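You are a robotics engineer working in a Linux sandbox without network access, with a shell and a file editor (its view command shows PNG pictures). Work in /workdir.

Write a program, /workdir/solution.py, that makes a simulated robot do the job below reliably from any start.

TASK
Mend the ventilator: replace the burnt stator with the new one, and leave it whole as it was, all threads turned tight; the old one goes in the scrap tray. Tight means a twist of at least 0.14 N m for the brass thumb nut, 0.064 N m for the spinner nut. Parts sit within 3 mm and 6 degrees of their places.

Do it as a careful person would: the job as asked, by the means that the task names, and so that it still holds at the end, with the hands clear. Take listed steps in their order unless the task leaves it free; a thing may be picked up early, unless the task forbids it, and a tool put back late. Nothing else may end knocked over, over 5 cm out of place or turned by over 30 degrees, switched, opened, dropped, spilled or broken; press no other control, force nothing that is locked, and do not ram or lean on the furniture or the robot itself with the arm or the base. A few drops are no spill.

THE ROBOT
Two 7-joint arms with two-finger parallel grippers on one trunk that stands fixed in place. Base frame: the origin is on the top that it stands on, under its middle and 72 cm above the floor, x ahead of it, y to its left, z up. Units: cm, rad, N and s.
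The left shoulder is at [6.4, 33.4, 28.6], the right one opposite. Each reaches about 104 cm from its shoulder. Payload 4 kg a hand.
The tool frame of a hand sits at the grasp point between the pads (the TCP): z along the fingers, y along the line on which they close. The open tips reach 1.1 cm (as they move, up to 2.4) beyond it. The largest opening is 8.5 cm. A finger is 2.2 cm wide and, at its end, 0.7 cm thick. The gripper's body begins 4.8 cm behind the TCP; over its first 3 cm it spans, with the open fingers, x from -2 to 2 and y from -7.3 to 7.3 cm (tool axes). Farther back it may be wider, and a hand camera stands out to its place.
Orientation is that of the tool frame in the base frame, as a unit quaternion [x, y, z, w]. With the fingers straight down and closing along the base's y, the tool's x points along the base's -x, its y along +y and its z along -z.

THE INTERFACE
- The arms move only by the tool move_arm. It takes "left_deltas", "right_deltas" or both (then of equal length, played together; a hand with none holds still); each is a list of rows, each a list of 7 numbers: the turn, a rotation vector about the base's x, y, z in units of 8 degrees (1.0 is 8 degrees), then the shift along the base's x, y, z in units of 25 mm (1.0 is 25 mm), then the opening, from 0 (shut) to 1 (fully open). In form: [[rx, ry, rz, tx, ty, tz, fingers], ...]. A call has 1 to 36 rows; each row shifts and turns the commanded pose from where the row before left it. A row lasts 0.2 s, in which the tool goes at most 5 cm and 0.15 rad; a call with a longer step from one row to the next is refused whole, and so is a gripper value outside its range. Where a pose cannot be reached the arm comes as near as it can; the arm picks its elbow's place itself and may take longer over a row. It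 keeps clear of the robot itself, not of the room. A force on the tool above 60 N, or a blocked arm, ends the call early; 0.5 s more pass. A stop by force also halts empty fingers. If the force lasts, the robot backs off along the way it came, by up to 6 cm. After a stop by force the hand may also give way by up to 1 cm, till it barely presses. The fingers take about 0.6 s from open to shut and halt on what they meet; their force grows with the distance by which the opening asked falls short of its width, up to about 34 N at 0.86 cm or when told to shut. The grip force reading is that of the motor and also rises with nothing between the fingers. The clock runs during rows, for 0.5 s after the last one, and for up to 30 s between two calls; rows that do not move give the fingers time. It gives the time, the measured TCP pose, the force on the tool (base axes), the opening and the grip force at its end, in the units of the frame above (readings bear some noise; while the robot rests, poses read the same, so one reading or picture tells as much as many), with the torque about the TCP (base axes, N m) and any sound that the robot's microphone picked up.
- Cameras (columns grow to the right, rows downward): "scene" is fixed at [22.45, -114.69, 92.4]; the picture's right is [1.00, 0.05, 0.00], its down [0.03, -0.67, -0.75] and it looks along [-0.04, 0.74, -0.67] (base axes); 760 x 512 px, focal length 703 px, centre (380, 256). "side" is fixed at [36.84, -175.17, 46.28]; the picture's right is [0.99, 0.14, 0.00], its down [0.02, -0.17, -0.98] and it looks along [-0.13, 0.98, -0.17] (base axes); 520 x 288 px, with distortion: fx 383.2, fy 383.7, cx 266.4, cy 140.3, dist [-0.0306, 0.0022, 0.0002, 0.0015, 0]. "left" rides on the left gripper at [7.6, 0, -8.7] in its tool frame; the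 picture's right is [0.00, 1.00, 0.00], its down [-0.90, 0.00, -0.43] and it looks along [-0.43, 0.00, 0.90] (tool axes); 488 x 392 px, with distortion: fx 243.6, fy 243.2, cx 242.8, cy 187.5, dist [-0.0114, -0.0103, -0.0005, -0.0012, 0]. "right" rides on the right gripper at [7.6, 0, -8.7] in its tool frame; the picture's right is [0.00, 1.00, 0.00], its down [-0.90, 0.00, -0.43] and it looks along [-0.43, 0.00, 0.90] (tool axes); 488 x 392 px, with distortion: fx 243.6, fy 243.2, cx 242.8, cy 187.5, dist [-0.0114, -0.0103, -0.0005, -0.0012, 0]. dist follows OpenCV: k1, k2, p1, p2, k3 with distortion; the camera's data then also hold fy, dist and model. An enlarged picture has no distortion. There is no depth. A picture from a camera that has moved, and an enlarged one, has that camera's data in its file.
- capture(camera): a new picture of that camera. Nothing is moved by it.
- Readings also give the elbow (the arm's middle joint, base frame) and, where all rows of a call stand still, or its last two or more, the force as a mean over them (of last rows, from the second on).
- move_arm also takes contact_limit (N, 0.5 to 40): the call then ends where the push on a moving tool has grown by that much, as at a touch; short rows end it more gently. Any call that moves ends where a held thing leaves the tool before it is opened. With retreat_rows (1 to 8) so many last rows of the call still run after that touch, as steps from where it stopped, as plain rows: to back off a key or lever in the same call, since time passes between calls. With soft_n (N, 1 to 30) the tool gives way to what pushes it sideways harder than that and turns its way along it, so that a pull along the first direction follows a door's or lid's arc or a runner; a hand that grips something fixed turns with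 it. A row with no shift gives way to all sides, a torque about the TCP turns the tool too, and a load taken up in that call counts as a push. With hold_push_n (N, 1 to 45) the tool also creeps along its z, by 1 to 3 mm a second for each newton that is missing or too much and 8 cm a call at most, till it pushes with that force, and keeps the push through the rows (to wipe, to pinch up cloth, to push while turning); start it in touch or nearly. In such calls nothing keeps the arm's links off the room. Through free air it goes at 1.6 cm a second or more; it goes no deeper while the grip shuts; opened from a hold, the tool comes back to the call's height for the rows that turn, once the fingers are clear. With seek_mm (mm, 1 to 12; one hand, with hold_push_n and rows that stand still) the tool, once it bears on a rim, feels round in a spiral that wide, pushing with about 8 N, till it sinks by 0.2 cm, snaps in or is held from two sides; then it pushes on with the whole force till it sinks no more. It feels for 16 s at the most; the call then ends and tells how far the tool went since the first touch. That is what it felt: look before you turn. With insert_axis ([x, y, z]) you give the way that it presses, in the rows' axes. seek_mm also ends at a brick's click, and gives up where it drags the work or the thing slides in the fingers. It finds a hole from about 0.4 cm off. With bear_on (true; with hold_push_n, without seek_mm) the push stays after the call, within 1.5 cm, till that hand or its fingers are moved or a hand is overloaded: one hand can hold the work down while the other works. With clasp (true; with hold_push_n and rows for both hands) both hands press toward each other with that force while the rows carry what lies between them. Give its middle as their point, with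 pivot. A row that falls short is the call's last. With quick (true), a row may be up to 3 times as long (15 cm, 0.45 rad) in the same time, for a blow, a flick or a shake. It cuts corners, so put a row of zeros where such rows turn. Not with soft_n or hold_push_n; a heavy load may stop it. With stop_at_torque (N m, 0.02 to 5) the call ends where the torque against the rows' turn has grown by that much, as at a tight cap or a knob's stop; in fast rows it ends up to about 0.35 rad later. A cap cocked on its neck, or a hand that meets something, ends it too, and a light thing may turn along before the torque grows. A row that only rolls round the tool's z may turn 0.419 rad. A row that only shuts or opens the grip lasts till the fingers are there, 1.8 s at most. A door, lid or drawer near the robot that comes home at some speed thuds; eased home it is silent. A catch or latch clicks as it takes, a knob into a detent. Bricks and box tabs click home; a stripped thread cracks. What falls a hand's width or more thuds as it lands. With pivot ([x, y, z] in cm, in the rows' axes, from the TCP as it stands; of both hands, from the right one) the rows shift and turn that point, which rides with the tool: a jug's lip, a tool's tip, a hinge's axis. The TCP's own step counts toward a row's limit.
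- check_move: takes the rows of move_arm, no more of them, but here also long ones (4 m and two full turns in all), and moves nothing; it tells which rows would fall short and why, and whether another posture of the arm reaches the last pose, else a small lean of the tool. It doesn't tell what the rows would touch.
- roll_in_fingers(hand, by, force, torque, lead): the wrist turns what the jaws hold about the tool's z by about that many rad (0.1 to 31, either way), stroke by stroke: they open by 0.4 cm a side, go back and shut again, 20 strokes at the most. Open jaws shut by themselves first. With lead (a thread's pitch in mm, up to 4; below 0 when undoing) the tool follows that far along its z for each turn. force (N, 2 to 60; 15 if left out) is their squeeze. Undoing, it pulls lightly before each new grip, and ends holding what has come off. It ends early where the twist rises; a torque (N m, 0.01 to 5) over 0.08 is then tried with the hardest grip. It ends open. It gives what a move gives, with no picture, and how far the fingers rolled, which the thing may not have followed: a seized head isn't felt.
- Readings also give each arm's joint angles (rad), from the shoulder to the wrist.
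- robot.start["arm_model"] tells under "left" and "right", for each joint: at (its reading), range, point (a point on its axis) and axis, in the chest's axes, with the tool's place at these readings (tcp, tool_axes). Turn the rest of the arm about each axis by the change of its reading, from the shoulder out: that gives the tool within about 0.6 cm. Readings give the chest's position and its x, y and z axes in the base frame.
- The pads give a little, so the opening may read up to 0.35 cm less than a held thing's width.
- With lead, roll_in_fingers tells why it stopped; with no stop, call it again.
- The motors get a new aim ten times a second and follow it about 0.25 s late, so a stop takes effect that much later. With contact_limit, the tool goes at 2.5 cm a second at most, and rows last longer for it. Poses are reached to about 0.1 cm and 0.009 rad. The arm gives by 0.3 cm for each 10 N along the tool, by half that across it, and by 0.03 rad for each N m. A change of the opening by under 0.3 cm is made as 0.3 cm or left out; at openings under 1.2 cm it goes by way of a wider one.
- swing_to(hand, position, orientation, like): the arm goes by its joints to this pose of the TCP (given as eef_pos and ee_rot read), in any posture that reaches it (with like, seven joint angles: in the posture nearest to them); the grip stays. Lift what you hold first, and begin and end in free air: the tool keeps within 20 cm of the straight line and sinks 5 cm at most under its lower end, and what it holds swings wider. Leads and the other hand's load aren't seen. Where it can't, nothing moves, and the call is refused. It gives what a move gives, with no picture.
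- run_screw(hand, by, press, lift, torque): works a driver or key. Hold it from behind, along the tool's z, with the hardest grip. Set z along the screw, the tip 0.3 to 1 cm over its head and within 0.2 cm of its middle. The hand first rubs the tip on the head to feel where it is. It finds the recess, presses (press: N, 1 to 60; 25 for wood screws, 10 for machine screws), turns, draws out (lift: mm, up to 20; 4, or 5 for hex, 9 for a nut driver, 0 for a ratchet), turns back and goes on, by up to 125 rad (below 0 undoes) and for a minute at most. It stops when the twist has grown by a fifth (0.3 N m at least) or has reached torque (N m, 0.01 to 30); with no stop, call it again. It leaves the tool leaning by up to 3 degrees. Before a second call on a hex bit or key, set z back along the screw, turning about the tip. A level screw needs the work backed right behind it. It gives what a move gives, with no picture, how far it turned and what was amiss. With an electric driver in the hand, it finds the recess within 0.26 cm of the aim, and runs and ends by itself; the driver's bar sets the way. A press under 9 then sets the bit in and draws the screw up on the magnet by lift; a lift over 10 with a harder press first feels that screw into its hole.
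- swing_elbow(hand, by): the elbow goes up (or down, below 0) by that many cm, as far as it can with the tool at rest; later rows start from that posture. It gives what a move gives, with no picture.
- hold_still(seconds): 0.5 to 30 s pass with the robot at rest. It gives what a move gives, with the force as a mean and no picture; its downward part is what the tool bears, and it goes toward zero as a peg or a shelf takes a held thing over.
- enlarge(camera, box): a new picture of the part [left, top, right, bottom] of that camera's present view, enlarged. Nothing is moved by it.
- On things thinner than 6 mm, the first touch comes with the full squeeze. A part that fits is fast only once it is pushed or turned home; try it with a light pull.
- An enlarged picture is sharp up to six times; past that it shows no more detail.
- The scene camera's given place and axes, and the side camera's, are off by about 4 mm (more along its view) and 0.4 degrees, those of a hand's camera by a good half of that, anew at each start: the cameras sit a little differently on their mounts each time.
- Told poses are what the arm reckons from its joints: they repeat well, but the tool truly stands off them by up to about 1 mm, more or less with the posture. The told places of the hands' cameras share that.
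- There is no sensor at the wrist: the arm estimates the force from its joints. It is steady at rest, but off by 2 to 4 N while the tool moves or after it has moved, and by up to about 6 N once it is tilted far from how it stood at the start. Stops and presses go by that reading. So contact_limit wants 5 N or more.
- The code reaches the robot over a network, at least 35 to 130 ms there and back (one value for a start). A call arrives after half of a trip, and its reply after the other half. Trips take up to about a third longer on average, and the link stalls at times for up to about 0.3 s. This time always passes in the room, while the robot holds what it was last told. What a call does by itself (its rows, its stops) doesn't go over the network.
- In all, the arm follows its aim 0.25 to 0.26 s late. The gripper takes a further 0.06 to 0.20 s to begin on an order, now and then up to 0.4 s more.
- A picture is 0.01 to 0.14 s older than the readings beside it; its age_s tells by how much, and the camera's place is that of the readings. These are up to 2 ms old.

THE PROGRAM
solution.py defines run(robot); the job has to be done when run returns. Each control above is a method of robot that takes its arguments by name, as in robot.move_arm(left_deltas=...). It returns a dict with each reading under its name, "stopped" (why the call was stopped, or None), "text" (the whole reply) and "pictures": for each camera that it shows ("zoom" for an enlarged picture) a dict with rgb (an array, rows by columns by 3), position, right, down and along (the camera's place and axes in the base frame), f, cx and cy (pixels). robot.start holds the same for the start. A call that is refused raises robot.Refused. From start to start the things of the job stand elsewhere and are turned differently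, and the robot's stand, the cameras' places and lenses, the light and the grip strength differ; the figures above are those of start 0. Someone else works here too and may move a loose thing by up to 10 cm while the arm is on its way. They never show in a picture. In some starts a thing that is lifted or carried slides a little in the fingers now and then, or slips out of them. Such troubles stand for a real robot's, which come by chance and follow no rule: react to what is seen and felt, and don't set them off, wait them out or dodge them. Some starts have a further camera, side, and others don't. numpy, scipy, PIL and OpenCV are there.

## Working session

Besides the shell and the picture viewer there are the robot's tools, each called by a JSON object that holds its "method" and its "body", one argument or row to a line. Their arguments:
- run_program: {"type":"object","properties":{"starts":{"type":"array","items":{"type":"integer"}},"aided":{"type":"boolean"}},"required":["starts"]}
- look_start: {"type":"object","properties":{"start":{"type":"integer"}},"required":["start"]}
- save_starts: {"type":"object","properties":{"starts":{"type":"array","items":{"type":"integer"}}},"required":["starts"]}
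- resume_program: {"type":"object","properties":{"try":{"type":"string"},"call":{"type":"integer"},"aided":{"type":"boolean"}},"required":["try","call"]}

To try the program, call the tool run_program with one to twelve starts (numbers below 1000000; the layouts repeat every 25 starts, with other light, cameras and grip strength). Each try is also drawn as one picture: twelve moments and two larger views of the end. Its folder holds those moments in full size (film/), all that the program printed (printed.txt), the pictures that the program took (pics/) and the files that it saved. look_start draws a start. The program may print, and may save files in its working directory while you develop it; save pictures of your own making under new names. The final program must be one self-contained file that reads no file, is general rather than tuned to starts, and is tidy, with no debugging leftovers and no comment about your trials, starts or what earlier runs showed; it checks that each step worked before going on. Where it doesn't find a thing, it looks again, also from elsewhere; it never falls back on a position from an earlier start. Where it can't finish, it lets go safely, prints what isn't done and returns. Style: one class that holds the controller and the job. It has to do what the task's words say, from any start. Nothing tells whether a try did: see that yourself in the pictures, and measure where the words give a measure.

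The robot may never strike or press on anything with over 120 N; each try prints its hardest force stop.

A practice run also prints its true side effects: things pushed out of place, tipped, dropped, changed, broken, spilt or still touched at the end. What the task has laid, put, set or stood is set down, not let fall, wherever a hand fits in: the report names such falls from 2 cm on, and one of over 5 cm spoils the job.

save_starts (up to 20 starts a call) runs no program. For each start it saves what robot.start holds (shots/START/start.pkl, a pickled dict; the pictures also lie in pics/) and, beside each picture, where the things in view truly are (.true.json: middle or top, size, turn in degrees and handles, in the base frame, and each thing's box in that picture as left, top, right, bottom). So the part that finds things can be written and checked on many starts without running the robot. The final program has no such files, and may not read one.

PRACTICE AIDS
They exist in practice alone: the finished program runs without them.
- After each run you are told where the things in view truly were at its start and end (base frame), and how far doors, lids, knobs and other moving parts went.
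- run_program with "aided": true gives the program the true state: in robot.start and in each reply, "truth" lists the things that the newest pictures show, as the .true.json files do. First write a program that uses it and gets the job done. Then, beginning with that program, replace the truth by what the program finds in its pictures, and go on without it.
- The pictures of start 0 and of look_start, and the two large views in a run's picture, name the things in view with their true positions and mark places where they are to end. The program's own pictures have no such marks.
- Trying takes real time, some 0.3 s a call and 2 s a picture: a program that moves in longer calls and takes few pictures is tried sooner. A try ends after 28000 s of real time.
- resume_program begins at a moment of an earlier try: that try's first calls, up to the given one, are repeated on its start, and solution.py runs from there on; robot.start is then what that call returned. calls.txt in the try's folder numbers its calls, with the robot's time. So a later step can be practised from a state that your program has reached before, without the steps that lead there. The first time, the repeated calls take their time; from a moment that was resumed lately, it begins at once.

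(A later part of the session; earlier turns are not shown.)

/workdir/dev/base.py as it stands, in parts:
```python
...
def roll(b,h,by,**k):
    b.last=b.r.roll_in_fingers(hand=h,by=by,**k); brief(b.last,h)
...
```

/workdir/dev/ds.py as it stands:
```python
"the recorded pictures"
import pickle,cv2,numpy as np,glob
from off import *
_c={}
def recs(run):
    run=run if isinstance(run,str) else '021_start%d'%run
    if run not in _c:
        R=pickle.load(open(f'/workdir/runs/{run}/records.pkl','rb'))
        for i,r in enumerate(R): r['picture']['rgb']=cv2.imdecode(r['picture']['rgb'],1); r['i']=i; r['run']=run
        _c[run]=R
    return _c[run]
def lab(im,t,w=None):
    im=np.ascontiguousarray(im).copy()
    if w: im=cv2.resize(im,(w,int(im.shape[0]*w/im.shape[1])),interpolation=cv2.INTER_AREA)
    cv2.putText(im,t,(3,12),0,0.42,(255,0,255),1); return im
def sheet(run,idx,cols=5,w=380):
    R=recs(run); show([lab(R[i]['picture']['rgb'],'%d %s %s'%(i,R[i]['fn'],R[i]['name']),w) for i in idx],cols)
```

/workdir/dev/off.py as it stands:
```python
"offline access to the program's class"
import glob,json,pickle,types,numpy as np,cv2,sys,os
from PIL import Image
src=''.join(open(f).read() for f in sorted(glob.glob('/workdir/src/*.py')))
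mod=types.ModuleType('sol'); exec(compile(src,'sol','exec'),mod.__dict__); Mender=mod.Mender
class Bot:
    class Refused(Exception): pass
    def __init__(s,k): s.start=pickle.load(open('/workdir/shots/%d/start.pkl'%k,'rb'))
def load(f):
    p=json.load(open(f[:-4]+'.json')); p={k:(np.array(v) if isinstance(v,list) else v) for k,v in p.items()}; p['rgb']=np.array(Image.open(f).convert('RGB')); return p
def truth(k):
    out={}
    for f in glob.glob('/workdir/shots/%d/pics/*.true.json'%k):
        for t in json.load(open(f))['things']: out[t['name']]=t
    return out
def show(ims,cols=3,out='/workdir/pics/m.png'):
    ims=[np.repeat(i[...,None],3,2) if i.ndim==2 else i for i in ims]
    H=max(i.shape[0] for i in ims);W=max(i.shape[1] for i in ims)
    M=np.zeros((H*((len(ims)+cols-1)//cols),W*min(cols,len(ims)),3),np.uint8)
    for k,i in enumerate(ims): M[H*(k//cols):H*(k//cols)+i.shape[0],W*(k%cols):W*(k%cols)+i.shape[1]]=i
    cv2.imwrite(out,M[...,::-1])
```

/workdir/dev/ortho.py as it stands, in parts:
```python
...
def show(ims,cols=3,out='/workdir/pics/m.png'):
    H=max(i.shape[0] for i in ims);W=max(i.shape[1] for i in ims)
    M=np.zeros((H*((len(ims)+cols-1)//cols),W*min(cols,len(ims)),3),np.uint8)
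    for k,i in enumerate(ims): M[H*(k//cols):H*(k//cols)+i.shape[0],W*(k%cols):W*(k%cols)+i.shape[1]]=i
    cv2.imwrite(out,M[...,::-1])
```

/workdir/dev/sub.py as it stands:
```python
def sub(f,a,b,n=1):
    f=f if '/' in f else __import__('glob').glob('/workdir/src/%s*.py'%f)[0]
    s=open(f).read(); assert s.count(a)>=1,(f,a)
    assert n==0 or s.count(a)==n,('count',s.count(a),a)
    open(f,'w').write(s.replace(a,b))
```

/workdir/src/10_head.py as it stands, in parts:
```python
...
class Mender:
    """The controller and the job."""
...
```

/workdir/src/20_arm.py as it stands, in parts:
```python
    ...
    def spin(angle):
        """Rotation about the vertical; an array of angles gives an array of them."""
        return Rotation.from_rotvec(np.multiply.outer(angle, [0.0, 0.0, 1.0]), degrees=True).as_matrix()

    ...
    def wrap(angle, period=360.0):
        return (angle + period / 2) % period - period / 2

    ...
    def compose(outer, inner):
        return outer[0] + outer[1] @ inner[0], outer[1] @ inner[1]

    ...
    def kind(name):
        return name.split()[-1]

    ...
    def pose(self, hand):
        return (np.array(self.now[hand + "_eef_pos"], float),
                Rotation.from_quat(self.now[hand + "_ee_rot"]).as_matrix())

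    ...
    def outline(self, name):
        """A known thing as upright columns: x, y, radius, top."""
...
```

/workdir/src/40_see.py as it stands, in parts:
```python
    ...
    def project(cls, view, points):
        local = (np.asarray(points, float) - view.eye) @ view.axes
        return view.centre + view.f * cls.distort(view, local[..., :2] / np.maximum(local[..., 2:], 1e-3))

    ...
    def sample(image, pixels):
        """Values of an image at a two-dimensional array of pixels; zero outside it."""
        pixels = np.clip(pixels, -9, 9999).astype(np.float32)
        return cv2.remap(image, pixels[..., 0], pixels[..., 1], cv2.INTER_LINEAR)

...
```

View /workdir/pics/m1.png

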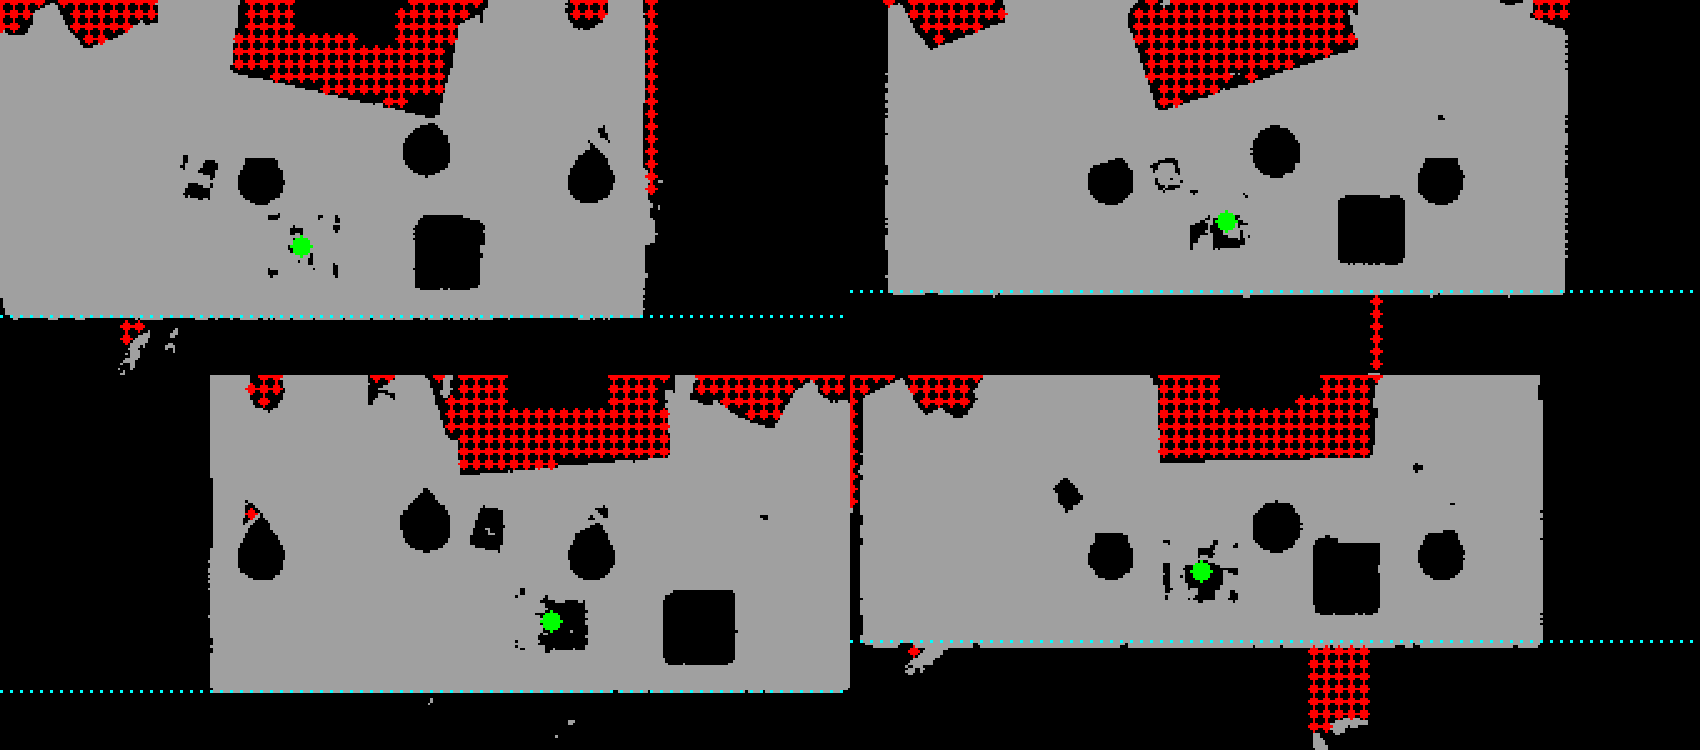

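View /workdir/pics/m.png

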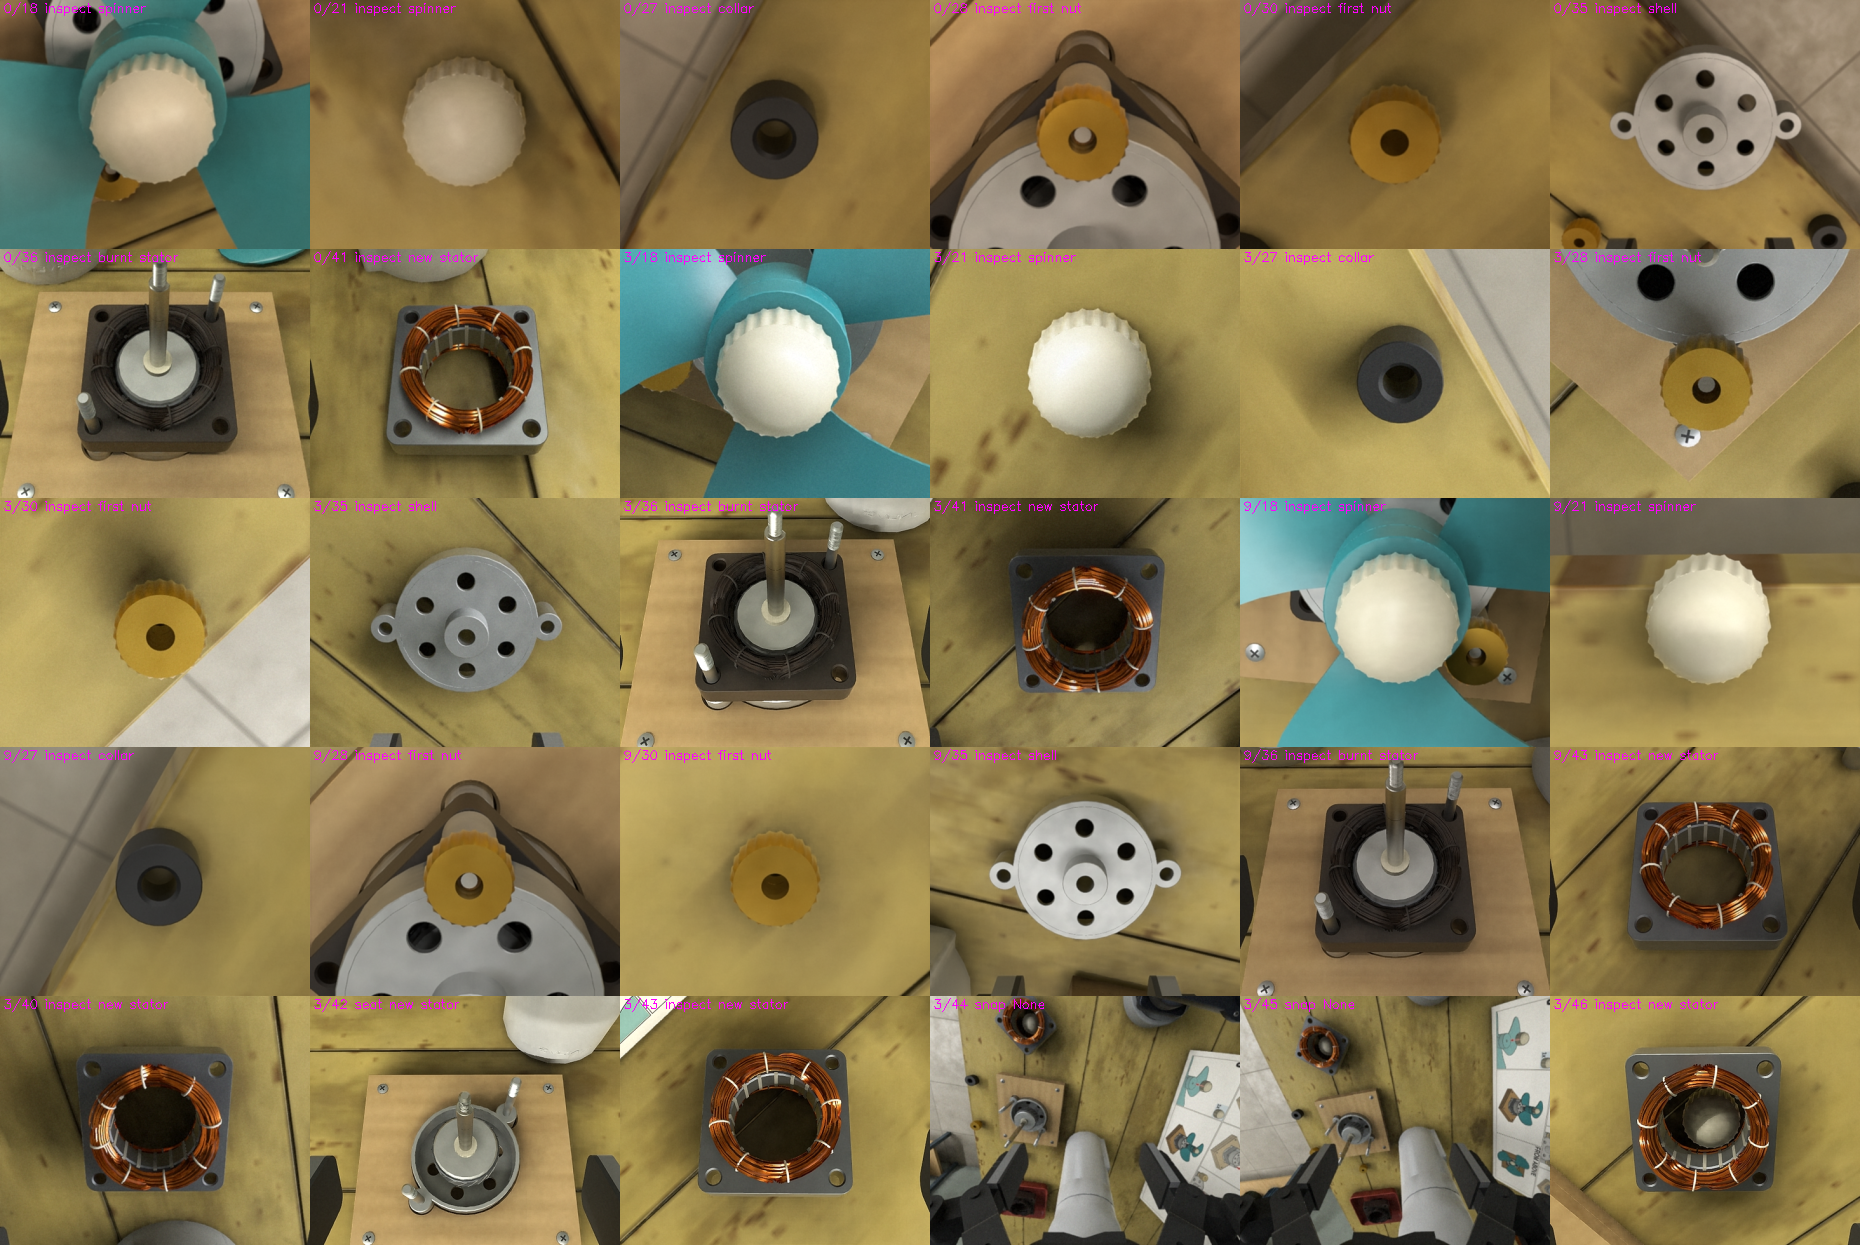

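```bash
cd /workdir && cat > src/45_fit.py <<'E'
    # ------------------------------------------------------------------ matching shapes to pictures

    @staticmethod
    def rim(radius, half_x, half_y):
        """Evenly spaced points round a rounded rectangle, and the directions in which it runs there."""
        angles = np.radians(np.arange(2.5, 365, 5.0))
        path = np.exp(1j * angles) * radius + np.sign(np.cos(angles)) * half_x + 1j * np.sign(np.sin(angles)) * half_y
        run = np.r_[0.0, np.cumsum(np.abs(np.diff(path)))]
        at = np.linspace(0, run[-1], int(min(12 + 3 * run[-1], 64)), endpoint=False) + 0.01
        here, ahead = np.interp(at, run, path), np.interp(at + 0.01, run, path)
        return [np.c_[z.real, z.imag, np.zeros(len(z))] for z in (here, (ahead - here) / np.abs(ahead - here))]

    def contours(self, shape, pose, eye):
        """Points on the edges of a shape that an eye can see, with the edges' directions, in the shape's frame."""
        eye, found = pose[1].T @ (eye - pose[0]), []
        for x, y, radius, bottom, top, *halves in self.SHAPES[shape]:
            points, ways = self.rim(radius, *(halves or (0, 0)))
            points += [x, y, 0]
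            facing = (np.cross(ways, self.UP) * (eye - points)).sum(1) > 0
            if top > bottom:
                for level, open_to_eye in ((top, eye[2] > top), (bottom, eye[2] < bottom)):
                    found.append(np.c_[points + level * self.UP, ways][facing | open_to_eye])
                for corner in points[facing != np.roll(facing, 1)]:
                    levels = np.arange(bottom + 0.2, top, 0.25)[:, None]
                    found.append(np.c_[corner + levels * self.UP, np.tile(self.UP, (len(levels), 1))])
            elif (eye[2] > top) == (top > 0):
                found.append(np.c_[points + top * self.UP, ways])
        return np.vstack(found).reshape(-1, 2, 3).transpose(1, 0, 2)

    @staticmethod
    def slopes(view, blur):
        """Per pixel: the products xx, xy and yy of the colour gradient, scaled so that clear edges peak near one."""
        if blur not in view.slopes:
            light = cv2.GaussianBlur(np.sqrt(view.rgb.astype(np.float32)), (0, 0), blur)
            light += 1.5 * (light - light.mean(2, keepdims=True))
            x, y = cv2.Sobel(light, -1, 1, 0), cv2.Sobel(light, -1, 0, 1)
            products = np.stack([(x * x).sum(2), (x * y).sum(2), (y * y).sum(2)], -1)
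            steep = np.sqrt(products[..., 0] + products[..., 2])
            peak = cv2.dilate(steep, np.ones((1 + 2 * int(1.5 * blur + 1),) * 2, np.uint8))
            view.slopes[blur] = products / (peak + 1.5 * np.median(steep) + 0.01)[..., None] ** 2
        return view.slopes[blur]

    def agreement(self, view, contours, places, turn, blur):
        """For each place: how well these contours lie on edges of the picture, from 0 to 1."""
        points = places[:, None] + contours[0] @ turn.T
        pixels = self.project(view, points)
        x, y = np.moveaxis(self.project(view, points + 0.02 * contours[1] @ turn.T) - pixels, -1, 0)
        xx, xy, yy = np.moveaxis(self.sample(self.slopes(view, blur), pixels), -1, 0)
        along = np.maximum(xx * x * x + 2 * xy * x * y + yy * y * y, 0) / (x * x + y * y + 1e-12)
        return np.maximum(np.sqrt(np.maximum(xx + yy - along, 0)) - np.sqrt(along), 0).mean(1)

    def fit(self, views, shape, pose, reach, twist=0.0, free="xyw", frame=np.eye(3)):
        """The pose near a given one in which a shape fits the pictures best, and how well it does.

        Shifts within reach and turns within twist are tried out; then those of x, y, z, the
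        turn w and the pitch p that are free are refined. They are meant in the axes of frame.
        """
        def moved(change):
            return (pose[0] + frame @ change[:3],
                    Rotation.from_rotvec(frame @ [0, change[4], change[3]], degrees=True).as_matrix() @ pose[1])

        def score(candidate, shifts, size):
            return np.mean([self.agreement(view, edges, candidate[0] + shifts, candidate[1], max(1.0, round(size * scale, 1)))
                            for view, edges, scale in zip(views, contours, scales)], axis=0)

        scales = [view.f[0] / np.linalg.norm(view.eye - pose[0]) for view in views]
        size = max(outline[2] + np.hypot(*outline[:2]) + max(outline[5:], default=0) for outline in self.SHAPES[shape])
        step = max(2.5 / max(scales), reach / 25)
        steps = np.array([step, step, step, np.degrees(step / size), np.degrees(step / size)])
        spans = [reach * (axis in free) for axis in "xyz"] + [twist]
        *shifts, turns = [np.arange(-(span // unit), span // unit + 1) * unit for span, unit in zip(spans, steps * [1, 1, 3, 1.5, 1])]
        shifts, tries = np.array(list(product(*shifts))), []
        for turn in turns:
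            candidate = moved(np.array([0, 0, 0, turn, 0]))
            contours = [self.contours(shape, candidate, view.eye) for view in views]
            scores = score(candidate, shifts @ frame.T, 0.7 * step)
            tries.append((scores.max(), *shifts[scores.argmax()], turn, 0.0))
        best = np.array(max(tries)[1:])
        units = np.diag(steps)[[axis in free for axis in "xyzwp"]]
        for size in (0.7 * step, 1.3 / max(scales)):
            contours = [self.contours(shape, moved(best), view.eye) for view in views]
            result = minimize(lambda change: -score(moved(best + change @ units), np.zeros((1, 3)), size)[0], np.zeros(len(units)),
                              method="Nelder-Mead", options=dict(xatol=0.02, initial_simplex=0.6 * np.eye(len(units) + 1, len(units), -1)))
            best = best + result.x @ units
        return moved(best), -result.fun

E
cd dev && python3 - <<'E'
from sub import sub
sub('10','from scipy.optimize import least_squares','from scipy.optimize import least_squares, minimize')
sub('40','dist=picture.get("dist"))','dist=picture.get("dist"), slopes={})')
sub('10','''    BLADE_GAP = 42.0
''','''    BLADE_GAP = 42.0
    # Edges to be seen, as upright prisms: x, y, radius, bottom, top and, if not round, the half
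    # lengths of the straight sides. One without height is a hole's mouth or a flat disc.
    SHAPES = {
        "spinner": [(0, 0, 1.56, 0.0, 0.9)],
        "impeller": [(0, 0, 1.98, 2.2, 3.4), (0, 0, 0.28, 3.4, 3.4)],
        "collar": [(0, 0, 1.05, 0.0, 1.4), (0, 0, 0.53, 1.4, 1.4), (0, 0, 0.53, 0.0, 0.0)],
        "nut": [(0, 0, 1.08, 0.0, 1.8), (0, 0, 0.33, 1.8, 1.8), (0, 0, 0.33, 0.0, 0.0)],
        "shell": [(0, 0, 3.65, 0.0, 2.2), (0, 0, 1.05, 2.2, 3.6)]
                 + [(x, -x, radius, 2.2, 2.2) for x in (-2.93, 2.93) for radius in (0.72, 0.37)]
                 + [(2.35 * np.cos(angle), 2.35 * np.sin(angle), 0.45, 2.2, 2.2) for angle in np.radians(range(45, 405, 60))],
        "stator": [(0, 0, 0.7, 1.15, 3.15, 3.0, 3.0)] + [(x, y, 0.4, 3.15, 3.15) for x in (-2.93, 2.93) for y in (-2.93, 2.93)],
        "tray": [(0, 0, 1.4, 2.5, 2.5, 5.6, 5.6)],
        "base": [(0, 0, 0.05, 2.3, 2.3, 6.45, 7.45)] + [(x, y, 0.4, 2.35, 2.35) for x in (-5.3, 5.3) for y in (-6.25, 6.25)],
        "stud": [(0, 0, 0.3, 7.4, 8.7), (0, 0, 0.2, 8.8, 8.8)]}
''')
E
cat > tv.py <<'E'
from ds import *
import time
M=Mender(Bot(0))
NAMES={'spinner':'spinner nut','impeller':'fan impeller','collar':'dust collar','nut':'brass thumb nut','shell':'front motor shell','tray':'scrap tray','rotor':'cage rotor','rear':'rear motor shell'}
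def tp(r,name,near=None):
    k=M.kind(name); out=[]
    for t in r['truth']:
        if t['name']!=NAMES.get(k,name): continue
        yaw=t['yaw']-90; c=np.array(t.get('centre',t.get('top')),float); c[2]=t['foot_top_z'][0] if 'foot_top_z' in t else 0
        if k=='impeller': c=c-M.spin(yaw)@[0.42,0.5,0]
        out.append((c,M.spin(yaw)))
    if near is not None: out.sort(key=lambda o:np.linalg.norm(o[0]-near))
    return out[0] if out else None
def vw(r): return M.view(r['picture'],r['hand'],r['mount'])
def over(v,shape,pose,t='',w=None,im=None):
    im=np.ascontiguousarray(v.rgb).copy() if im is None else im
    P=M.contours(shape,pose,v.eye)[0]@pose[1].T+pose[0]
    for x,y in M.project(v,P): cv2.circle(im,(int(x*16),int(y*16)),14,(0,255,0),-1,cv2.LINE_AA,4)
    return lab(im,t,w)
E
cat > t1.py <<'E'
from tv import *
rng=np.random.default_rng(0); ims=[]
kinds=sys.argv[1].split(',')
for k in (0,1,3,9):
  for r in recs(k):
    if r['fn'] not in('inspect','hub') or M.kind(r['name']) not in kinds or (r['fn']=='inspect' and r['name']=='impeller'): continue
    n=r['name']; kind=M.kind(n); t=tp(r,n,r['things'][n][0]); v=vw(r)
    if t is None: continue
    rnd=kind not in('stator','shell')
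    g=(t[0]+np.r_[rng.uniform(-.8,.8,2),0],M.spin(rng.uniform(-6,6))@t[1]); t0=time.time()
    p,q=M.fit([v],kind,g,1.3,0 if rnd else 9,'xy' if rnd else 'xyw'); dt=time.time()-t0
    p2,q2=M.fit([v],kind,p,0,0,'xyz' if rnd else 'xyzw')
    e=r['tool'][1].T@(p[0]-t[0])
    s='%d/%d %s q%.2f e%s w%.1f | dz%.2f q%.2f %.1fs'%(k,r['i'],n,q,(p[0]-t[0])[:2].round(2),M.wrap(M.yaw(p)-M.yaw(t),90),p2[0][2]-t[0][2],q2,dt); print(s)
    ims.append(over(v,kind,p,s))
sel=np.linspace(0,len(ims)-1,12).astype(int)
show([ims[i] for i in sel],4)
E
python3 t1.py nut,collar,spinner,impeller
```

```text
0/18 spinner q0.37 e[ 0.25 -0.02] w-5.5 | dz0.28 q0.39 0.1s
0/20 spinner q0.40 e[ 0.23 -0.06] w5.0 | dz-0.14 q0.40 0.1s
0/21 spinner q0.38 e[-0.05 -0.11] w0.5 | dz0.13 q0.39 0.1s
0/23 impeller q0.63 e[0.08 0.07] w-6.0 | dz0.14 q0.66 0.1s
0/25 impeller q0.60 e[0.08 0.11] w2.8 | dz0.11 q0.61 0.1s
0/26 collar q0.65 e[0.02 0.11] w0.5 | dz-0.06 q0.65 0.1s
0/27 collar q0.78 e[0.03 0.04] w-5.7 | dz-0.10 q0.79 0.1s
0/28 first nut q0.43 e[0.11 0.04] w1.8 | dz-0.02 q0.44 0.1s
0/29 first nut q0.40 e[0.06 0.03] w6.0 | dz-0.14 q0.41 0.1s
0/30 first nut q0.44 e[0.04 0.07] w1.8 | dz-1.09 q0.59 0.1s
0/31 second nut q0.44 e[ 0.05 -0.01] w-4.4 | dz-0.21 q0.45 0.1s
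0/32 second nut q0.43 e[0.09 0.04] w-2.3 | dz-0.14 q0.43 0.1s
0/33 second nut q0.45 e[0.01 0.03] w5.2 | dz-0.00 q0.45 0.1s
0/49 second nut q0.45 e[0.04 0.06] w-2.1 | dz-0.96 q0.55 0.1s
0/51 second nut q0.40 e[ 0.06 -0.01] w-1.3 | dz-0.37 q0.42 0.1s
0/52 second nut q0.40 e[0.07 0.  ] w1.5 | dz-0.20 q0.41 0.1s
0/54 first nut q0.46 e[0.03 0.06] w3.4 | dz-1.13 q0.59 0.1s
0/56 first nut q0.39 e[ 0.08 -0.01] w-5.3 | dz-0.01 q0.39 0.1s
0/57 first nut q0.36 e[ 0.07 -0.02] w-0.6 | dz-0.09 q0.36 0.1s
0/59 collar q0.79 e[-0.    0.03] w-5.4 | dz-0.04 q0.79 0.1s
0/61 collar q0.63 e[0.08 0.09] w-4.9 | dz-0.11 q0.63 0.1s
0/64 impeller q0.59 e[0.04 0.11] w2.1 | dz0.10 q0.60 0.1s
0/67 impeller q0.64 e[0.05 0.05] w-1.6 | dz0.13 q0.67 0.1s
0/69 spinner q0.39 e[-0.08 -0.06] w5.1 | dz0.29 q0.40 0.1s
0/71 spinner q0.38 e[-0.03 -0.16] w-0.0 | dz0.36 q0.40 0.1s
1/18 spinner q0.38 e[ 0.04 -0.24] w5.9 | dz0.00 q0.38 0.1s
1/20 spinner q0.39 e[ 0.   -0.26] w3.1 | dz0.08 q0.40 0.1s
1/21 spinner q0.38 e[0.12 0.06] w3.4 | dz0.22 q0.42 0.1s
1/23 impeller q0.62 e[ 0.07 -0.1 ] w2.5 | dz0.10 q0.64 0.1s
1/25 impeller q0.66 e[-0.01 -0.08] w2.7 | dz0.02 q0.66 0.1s
1/26 collar q0.64 e[-0.07 -0.1 ] w-5.8 | dz-0.10 q0.65 0.1s
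1/27 collar q0.77 e[-0.05 -0.08] w5.5 | dz-0.08 q0.78 0.1s
1/28 first nut q0.44 e[ 0.02 -0.09] w4.7 | dz-0.00 q0.44 0.1s
1/29 first nut q0.41 e[ 0.03 -0.1 ] w-3.2 | dz-0.08 q0.41 0.1s
1/30 first nut q0.44 e[-0.   -0.11] w-2.8 | dz-1.14 q0.52 0.1s
1/31 second nut q0.42 e[ 0.   -0.11] w5.2 | dz-0.16 q0.43 0.1s
1/32 second nut q0.39 e[ 0.02 -0.08] w1.4 | dz-0.11 q0.39 0.1s
1/33 second nut q0.42 e[ 0.01 -0.12] w-5.8 | dz-1.05 q0.52 0.1s
1/49 second nut q0.43 e[ 0.02 -0.11] w5.1 | dz-0.89 q0.50 0.1s
1/51 second nut q0.39 e[-0.01 -0.1 ] w-5.2 | dz0.00 q0.39 0.1s
1/52 second nut q0.41 e[ 0.01 -0.11] w5.6 | dz-0.02 q0.41 0.1s
1/54 first nut q0.43 e[-0.  -0.1] w-3.1 | dz-0.80 q0.50 0.1s
1/56 first nut q0.41 e[ 0.04 -0.09] w-4.5 | dz-0.03 q0.41 0.1s
1/57 first nut q0.39 e[ 0.06 -0.1 ] w0.6 | dz-0.01 q0.39 0.1s
1/59 collar q0.73 e[-0.03 -0.09] w-2.5 | dz-0.10 q0.74 0.1s
1/61 collar q0.64 e[ 0.02 -0.06] w1.5 | dz-0.08 q0.64 0.1s
1/64 impeller q0.65 e[-0.03 -0.07] w0.6 | dz0.07 q0.66 0.1s
1/67 impeller q0.60 e[ 0.   -0.01] w-4.3 | dz0.11 q0.62 0.1s
1/69 spinner q0.36 e[0.1  0.07] w-5.5 | dz0.27 q0.42 0.1s
1/71 spinner q0.38 e[-0.12 -0.16] w4.0 | dz0.05 q0.38 0.1s
1/72 spinner q0.38 e[ 0.04 -0.15] w-5.1 | dz-0.27 q0.39 0.1s
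3/18 spinner q0.35 e[ 0.41 -0.23] w2.4 | dz0.01 q0.35 0.1s
3/20 spinner q0.31 e[0.13 0.11] w4.4 | dz-0.01 q0.31 0.1s
3/21 spinner q0.33 e[-0.15  0.13] w-0.8 | dz-0.07 q0.33 0.1s
3/23 impeller q0.60 e[0.01 0.02] w3.3 | dz0.04 q0.61 0.1s
3/25 impeller q0.62 e[-0.02  0.02] w4.4 | dz0.05 q0.63 0.1s
3/26 collar q0.58 e[-0.03  0.05] w-1.9 | dz-0.13 q0.58 0.1s
3/27 collar q0.70 e[-0.03 -0.  ] w-3.8 | dz-0.20 q0.73 0.1s
3/28 first nut q0.39 e[0.01 0.  ] w2.0 | dz-0.09 q0.40 0.1s
3/29 first nut q0.37 e[-0.01  0.01] w3.0 | dz0.02 q0.37 0.1s
3/30 first nut q0.42 e[ 0.01 -0.  ] w-4.3 | dz0.12 q0.43 0.1s
3/31 second nut q0.34 e[ 0.02 -0.05] w-4.0 | dz0.00 q0.34 0.1s
3/32 second nut q0.34 e[-0.01 -0.02] w0.7 | dz0.01 q0.34 0.1s
3/33 second nut q0.36 e[ 0.   -0.02] w0.3 | dz-0.97 q0.43 0.1s
9/18 spinner q0.38 e[ 0.04 -0.22] w5.8 | dz0.29 q0.39 0.1s
9/20 spinner q0.41 e[ 0.08 -0.24] w3.3 | dz0.02 q0.41 0.1s
9/21 spinner q0.31 e[-0.18  0.08] w-2.2 | dz0.30 q0.36 0.1s
9/23 impeller q0.58 e[0.06 0.03] w-3.7 | dz0.23 q0.66 0.1s
9/25 impeller q0.65 e[ 0.02 -0.02] w5.5 | dz0.15 q0.68 0.1s
9/26 collar q0.66 e[0.02 0.02] w2.9 | dz0.09 q0.66 0.1s
9/27 collar q0.75 e[-0.04 -0.05] w-5.2 | dz0.07 q0.75 0.1s
9/28 first nut q0.43 e[-0.02 -0.04] w-1.3 | dz0.01 q0.43 0.1s
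9/29 first nut q0.44 e[-0.01 -0.03] w5.0 | dz0.00 q0.44 0.1s
9/30 first nut q0.46 e[-0.    0.01] w-4.5 | dz0.01 q0.46 0.1s
9/31 second nut q0.44 e[-0.02 -0.02] w4.4 | dz0.03 q0.44 0.1s
9/32 second nut q0.41 e[ 0.05 -0.01] w-4.0 | dz-0.16 q0.42 0.1s
9/33 second nut q0.44 e[-0.04 -0.09] w2.5 | dz0.00 q0.44 0.1s
9/51 second nut q0.46 e[-0.02 -0.06] w3.5 | dz0.00 q0.46 0.1s
9/53 second nut q0.40 e[ 0.04 -0.05] w-3.6 | dz-0.12 q0.40 0.1s
9/54 second nut q0.39 e[ 0.04 -0.05] w5.9 | dz-0.01 q0.39 0.1s
9/56 first nut q0.45 e[0.   0.04] w3.6 | dz0.16 q0.45 0.1s
9/58 first nut q0.42 e[ 0.01 -0.08] w1.2 | dz0.02 q0.42 0.1s
9/59 first nut q0.41 e[ 0.01 -0.05] w-5.2 | dz0.01 q0.41 0.1s
9/61 collar q0.77 e[-0.02 -0.04] w-2.1 | dz0.01 q0.77 0.1s
9/63 collar q0.65 e[ 0.07 -0.02] w-0.2 | dz0.03 q0.65 0.1s
9/66 impeller q0.62 e[ 0.04 -0.03] w-5.0 | dz0.19 q0.68 0.1s
9/69 impeller q0.59 e[0.09 0.02] w3.6 | dz0.21 q0.65 0.1s
9/71 spinner q0.30 e[-0.18  0.09] w-3.3 | dz0.31 q0.35 0.1s
9/73 spinner q0.40 e[0.25 0.05] w0.5 | dz0.02 q0.40 0.1s
9/74 spinner q0.39 e[ 0.09 -0.18] w-6.0 | dz0.23 q0.40 0.1s
```

View /workdir/pics/m.png

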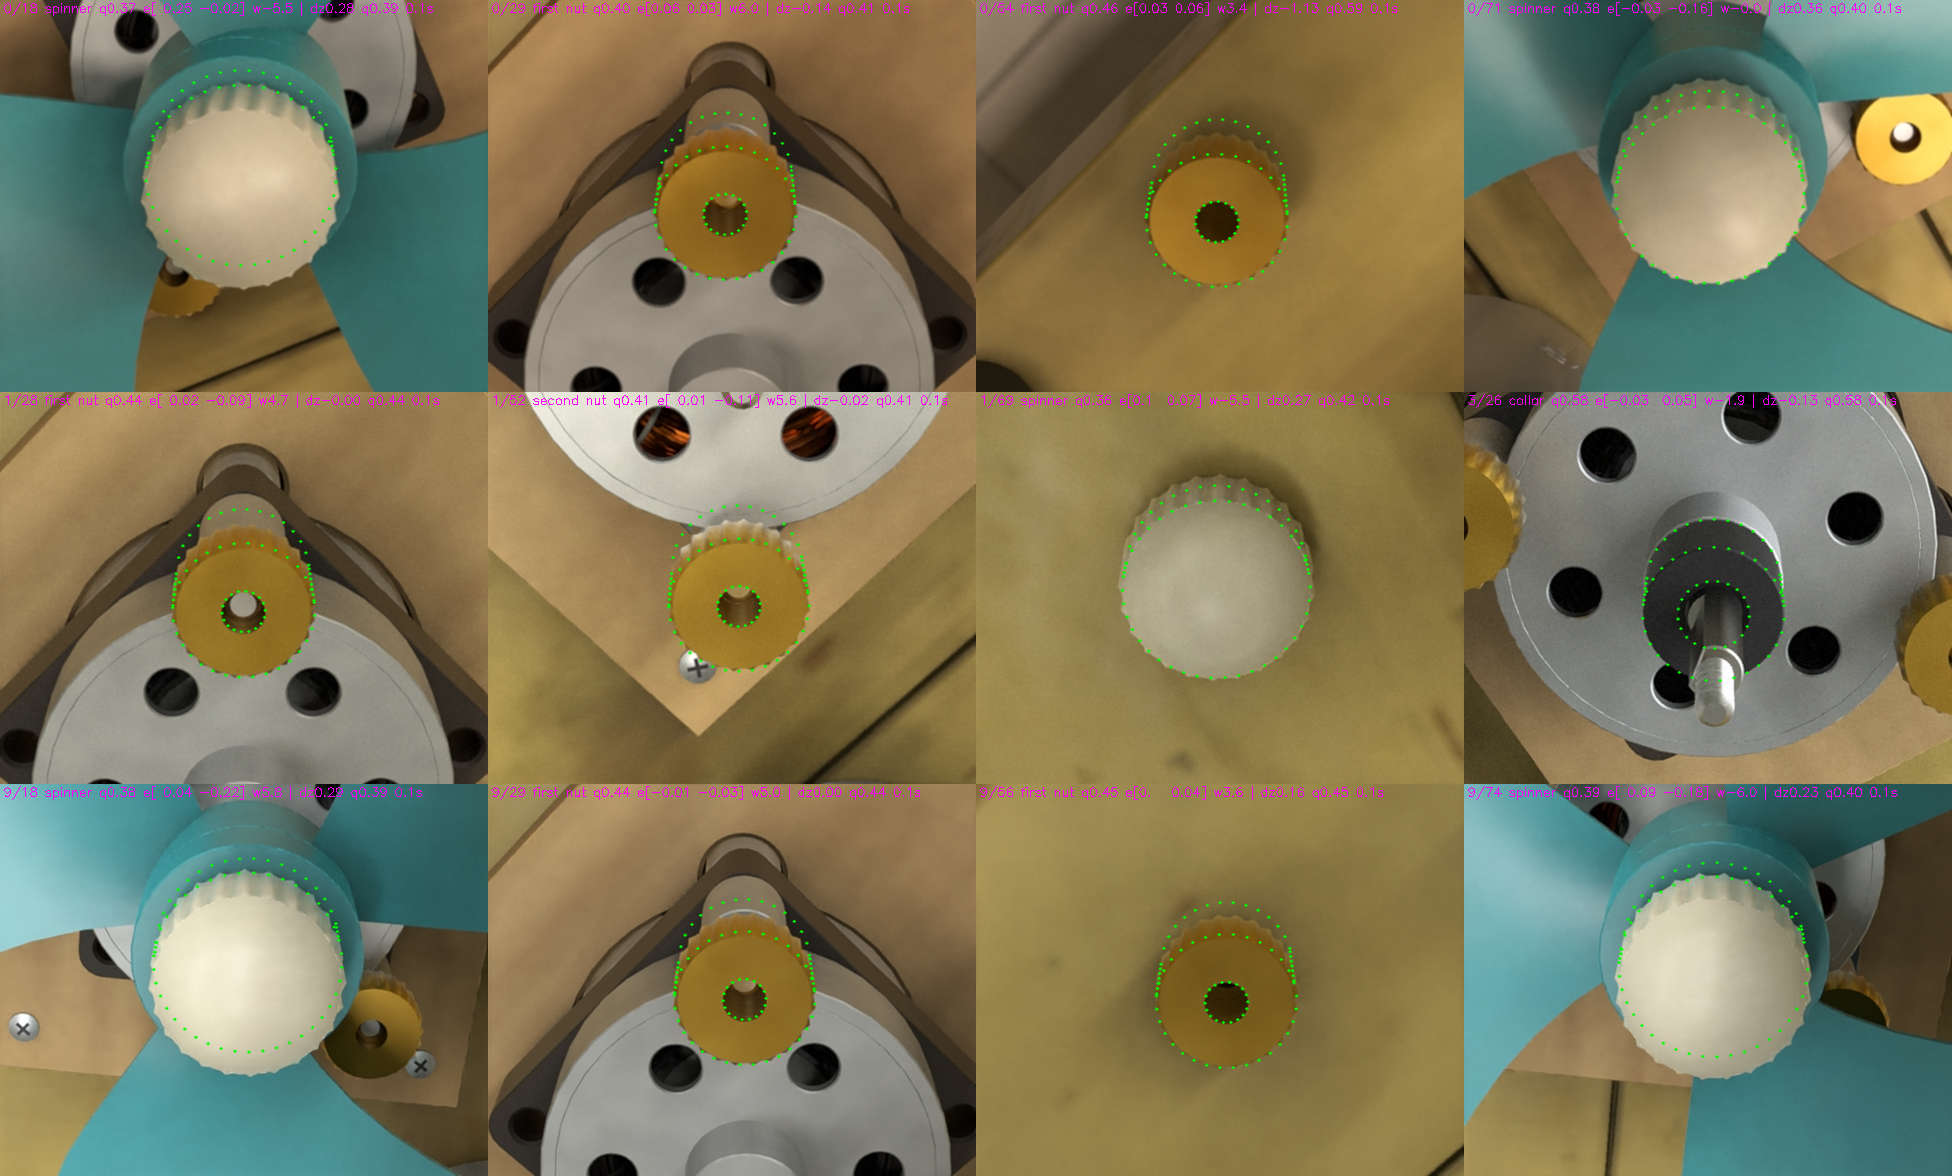

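```bash
cd /workdir/dev && cat > t2.py <<'E'
from tv import *
from scipy.optimize import minimize
def data(kind):
    out=[]
    for k in (0,1,3,9):
      for r in recs(k):
        if r['fn'] not in('inspect','hub','held') or M.kind(r['name'])!=kind or (r['fn']=='inspect' and kind=='impeller'): continue
        if k==3 and r['i']>43: continue
        n=r['name']; near=M.compose(r['tool'],r['held']['pose'])[0] if r['fn']=='held' else r['things'][n][0]
        t=tp(r,n,near); out.append([vw(r),t,r])
    return out
def tune(kind,make,x0,steps,rounds=3):
    D=data(kind); x=np.array(x0,float); rnd=kind not in('stator','shell')
    for it in range(rounds):
        M.SHAPES[kind]=make(*x)
        P=[M.fit([v],kind,t,0.3,0,'xy' if rnd else 'xyw') for v,t,r in D]
        print(kind,x.round(3),np.mean([q for p,q in P]).round(3))
        for j,st in enumerate(steps):
            sc=[]; c=x[j]+st*np.arange(-6,7)
            for val in c:
                y=x.copy(); y[j]=val; M.SHAPES[kind]=make(*y)
                sc.append(np.mean([M.agreement(v,M.contours(kind,p,v.eye),p[0][None],p[1],2.0)[0] for (v,t,r),(p,q) in zip(D,P)]))
            x[j]=c[np.argmax(np.convolve(np.pad(sc,1,mode='edge'),[1,2,1],'valid'))]
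    print(kind,x.round(3))
if __name__=='__main__':
  tune('nut',lambda r,b,t,h:[(0,0,r,b,t),(0,0,h,1.8,1.8)],[1.03,0.8,1.8,0.32],[.01,.05,.02,.005])
  tune('spinner',lambda r,b,t:[(0,0,r,b,t)],[1.58,0.0,1.3],[.01,.04,.05])
  tune('collar',lambda r,b,h:[(0,0,r,b,1.4),(0,0,h,1.4,1.4)],[1.05,0,0.53],[.005,.03,.005])
  tune('impeller',lambda r,b,t,h:[(0,0,r,b,t),(0,0,h,3.4,3.4)],[1.98,2.2,3.4,0.28],[.005,.1,.02,.005])
  tune('shell',lambda R,z,rb,re,rh,a,rv,v,zv,b:[(0, 0, R, b, z), (0, 0, rb, 2.2, 3.6)]+ [(x, -x, radius, 2.2, 2.2) for x in (-a, a) for radius in (re, rh)]+ [(rv * np.cos(angle), rv * np.sin(angle), v, zv, zv) for angle in np.radians(range(45, 405, 60))],[3.65,2.2,1.05,.72,.37,2.93,2.35,.45,2.2,0],[.015,.03,.01,.01,.01,.01,.01,.01,.03,.06])
  tune('stator',lambda w,r,b,t,a,h:[(0, 0, r, b, t, w-r, w-r)] + [(x, y, h, t, t) for x in (-a, a) for y in (-a, a)],[3.7,.7,1.15,3.15,2.93,.4],[.01,.04,.04,.02,.01,.01])
E
time python3 t2.py
```

```text
nut [1.03 0.8  1.8  0.32] 0.527
nut [1.03  0.75  1.8   0.335] 0.565
nut [1.03  0.7   1.8   0.335] 0.567
nut [1.03  0.7   1.8   0.335]
spinner [1.58 0.   1.3 ] 0.409
spinner [1.57 0.04 1.3 ] 0.421
spinner [1.57 0.04 1.3 ] 0.421
spinner [1.57 0.04 1.3 ]
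collar [1.05 0.   0.53] 0.658
collar [1.045 0.    0.525] 0.664
collar [1.045 0.    0.525] 0.664
collar [1.045 0.    0.525]
impeller [1.98 2.2  3.4  0.28] 0.604
impeller [1.99 1.8  3.4  0.28] 0.636
impeller [1.995 1.9   3.4   0.28 ] 0.65
impeller [1.995 1.9   3.4   0.28 ]
shell [3.65 2.2  1.05 0.72 0.37 2.93 2.35 0.45 2.2  0.  ] 0.519
shell [3.68 2.26 1.06 0.76 0.35 2.95 2.41 0.43 2.23 0.12] 0.618
shell [3.68 2.26 1.09 0.74 0.35 2.96 2.4  0.44 2.23 0.  ] 0.627
shell [3.68 2.26 1.09 0.73 0.35 2.96 2.4  0.44 2.2  0.  ]
stator [3.7  0.7  1.15 3.15 2.93 0.4 ] 0.545
stator [3.67 0.66 1.39 3.11 2.93 0.37] 0.614
stator [3.67 0.62 1.47 3.11 2.93 0.37] 0.62
stator [3.67 0.62 1.51 3.11 2.93 0.37]
real	0m30.776s
user	0m30.148s
sys	0m0.780s
```

```bash
cd /workdir/dev && python3 - <<'E'
from sub import sub
s=open('/workdir/src/10_head.py').read()
a=s.index('        "spinner": [(0, 0, 1.56'); b=s.index('        "tray": [(')
s=s[:a]+'''        "spinner": [(0, 0, 1.57, 0.0, 1.3)],
        "impeller": [(0, 0, 2.0, 1.9, 3.4), (0, 0, 0.28, 3.4, 3.4)],
        "collar": [(0, 0, 1.05, 0.0, 1.4), (0, 0, 0.53, 1.4, 1.4), (0, 0, 0.53, 0.0, 0.0)],
        "nut": [(0, 0, 1.03, 0.7, 1.8), (0, 0, 0.33, 1.8, 1.8), (0, 0, 0.33, 0.0, 0.0)],
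        "shell": [(0, 0, 3.68, 0.0, 2.22), (0, 0, 1.08, 2.2, 3.6)]
                 + [(x, -x, radius, 2.2, 2.2) for x in (-2.95, 2.95) for radius in (0.73, 0.35)]
                 + [(2.4 * np.cos(angle), 2.4 * np.sin(angle), 0.44, 2.2, 2.2) for angle in np.radians(range(45, 405, 60))],
        "stator": [(0, 0, 0.64, 1.15, 3.15, 3.03, 3.03)] + [(x, y, 0.37, 3.15, 3.15) for x in (-2.93, 2.93) for y in (-2.93, 2.93)],
'''+s[b:]
open('/workdir/src/10_head.py','w').write(s)
E
python3 t1.py stator,shell,spinner
```

```text
0/18 spinner q0.45 e[0.02 0.07] w-5.5 | dz-0.02 q0.46 0.1s
0/20 spinner q0.45 e[0.   0.05] w5.0 | dz0.01 q0.45 0.1s
0/21 spinner q0.44 e[0.07 0.1 ] w0.5 | dz-0.15 q0.47 0.1s
0/34 shell q0.64 e[-0.01  0.13] w0.0 | dz0.09 q0.65 0.4s
0/35 shell q0.72 e[0.06 0.06] w0.4 | dz0.04 q0.72 0.4s
0/36 burnt stator q0.52 e[0.13 0.12] w-0.1 | dz-0.07 q0.53 0.2s
0/38 burnt stator q0.64 e[0.12 0.05] w-0.1 | dz0.03 q0.64 0.2s
0/41 new stator q0.63 e[ 0.07 -0.1 ] w-0.2 | dz-0.03 q0.63 0.2s
0/43 new stator q0.56 e[0.16 0.08] w-0.1 | dz-0.04 q0.56 0.2s
0/45 shell q0.71 e[0.04 0.08] w0.4 | dz0.04 q0.72 0.5s
0/47 shell q0.61 e[0.03 0.1 ] w0.2 | dz0.04 q0.61 0.4s
0/69 spinner q0.43 e[-0.01  0.09] w-2.3 | dz-0.12 q0.44 0.1s
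0/71 spinner q0.43 e[ 0.07 -0.01] w5.2 | dz-0.01 q0.43 0.1s
1/18 spinner q0.45 e[-0.   -0.03] w-2.1 | dz-0.02 q0.45 0.1s
1/20 spinner q0.46 e[ 0.03 -0.04] w-1.3 | dz-0.06 q0.46 0.1s
1/21 spinner q0.42 e[ 0.04 -0.07] w1.5 | dz-0.23 q0.47 0.1s
1/34 shell q0.64 e[-0.05 -0.12] w-0.4 | dz0.05 q0.65 0.4s
1/35 shell q0.69 e[ 0.02 -0.05] w-0.2 | dz-0.01 q0.69 0.4s
1/36 burnt stator q0.56 e[ 0.02 -0.06] w-0.1 | dz0.01 q0.56 0.2s
1/38 burnt stator q0.66 e[-0.   -0.14] w-0.0 | dz-0.08 q0.68 0.2s
1/41 new stator q0.68 e[0.02 0.  ] w-0.5 | dz-0.04 q0.68 0.2s
1/43 new stator q0.61 e[-0.   -0.01] w-0.2 | dz0.01 q0.61 0.2s
1/45 shell q0.69 e[ 0.03 -0.04] w-0.3 | dz0.00 q0.69 0.4s
1/47 shell q0.63 e[-0.04 -0.03] w0.2 | dz0.02 q0.63 0.4s
1/69 spinner q0.44 e[ 0.04 -0.06] w-0.0 | dz-0.21 q0.47 0.1s
1/71 spinner q0.43 e[0.   0.03] w5.9 | dz-0.15 q0.45 0.1s
1/72 spinner q0.44 e[-0.02 -0.01] w3.1 | dz-0.07 q0.44 0.1s
3/18 spinner q0.39 e[-0.02  0.  ] w3.4 | dz-0.04 q0.39 0.1s
3/20 spinner q0.39 e[-0.04  0.  ] w2.5 | dz0.03 q0.40 0.1s
3/21 spinner q0.35 e[-0.04 -0.02] w2.7 | dz-0.23 q0.37 0.1s
3/34 shell q0.58 e[ 0.01 -0.05] w0.3 | dz0.05 q0.58 0.4s
3/35 shell q0.68 e[0.01 0.01] w0.0 | dz-0.01 q0.68 0.4s
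3/36 burnt stator q0.47 e[ 0.02 -0.01] w0.0 | dz-0.11 q0.50 0.2s
3/38 burnt stator q0.64 e[ 0.08 -0.04] w-0.4 | dz0.02 q0.65 0.2s
3/40 new stator q0.57 e[-0.    0.08] w-0.3 | dz-0.02 q0.57 0.2s
3/41 new stator q0.63 e[-0.07  0.02] w-0.3 | dz-0.00 q0.63 0.2s
3/43 new stator q0.64 e[ 0.03 -0.02] w-0.6 | dz-0.03 q0.64 0.2s
9/18 spinner q0.46 e[0.03 0.03] w-5.8 | dz0.01 q0.46 0.1s
9/20 spinner q0.42 e[-0.04 -0.03] w5.1 | dz0.11 q0.42 0.1s
9/21 spinner q0.42 e[-0.01  0.01] w-5.2 | dz0.01 q0.42 0.1s
9/34 shell q0.61 e[ 0.04 -0.06] w0.2 | dz0.18 q0.65 0.4s
9/35 shell q0.71 e[-0.01 -0.09] w0.1 | dz0.14 q0.74 0.4s
9/36 burnt stator q0.56 e[ 0.14 -0.02] w-0.1 | dz-0.01 q0.56 0.2s
9/37 burnt stator q0.67 e[ 0.1  -0.08] w-0.0 | dz-0.02 q0.68 0.2s
9/38 burnt stator q0.71 e[ 0.05 -0.01] w0.1 | dz0.09 q0.73 0.2s
9/40 burnt stator q0.71 e[ 0.02 -0.02] w0.1 | dz-0.00 q0.71 0.2s
9/43 new stator q0.64 e[ 0.11 -0.04] w0.1 | dz-0.01 q0.64 0.2s
9/45 new stator q0.56 e[0.09 0.01] w-0.0 | dz-0.06 q0.57 0.2s
9/47 shell q0.71 e[ 0.01 -0.06] w0.1 | dz0.15 q0.74 0.5s
9/49 shell q0.59 e[ 0.03 -0.05] w-0.6 | dz0.15 q0.62 0.5s
9/71 spinner q0.43 e[-0.01  0.03] w-5.1 | dz0.03 q0.43 0.1s
9/73 spinner q0.41 e[0.01 0.02] w2.4 | dz0.02 q0.41 0.1s
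9/74 spinner q0.42 e[0.09 0.04] w4.4 | dz0.07 q0.42 0.1s
```

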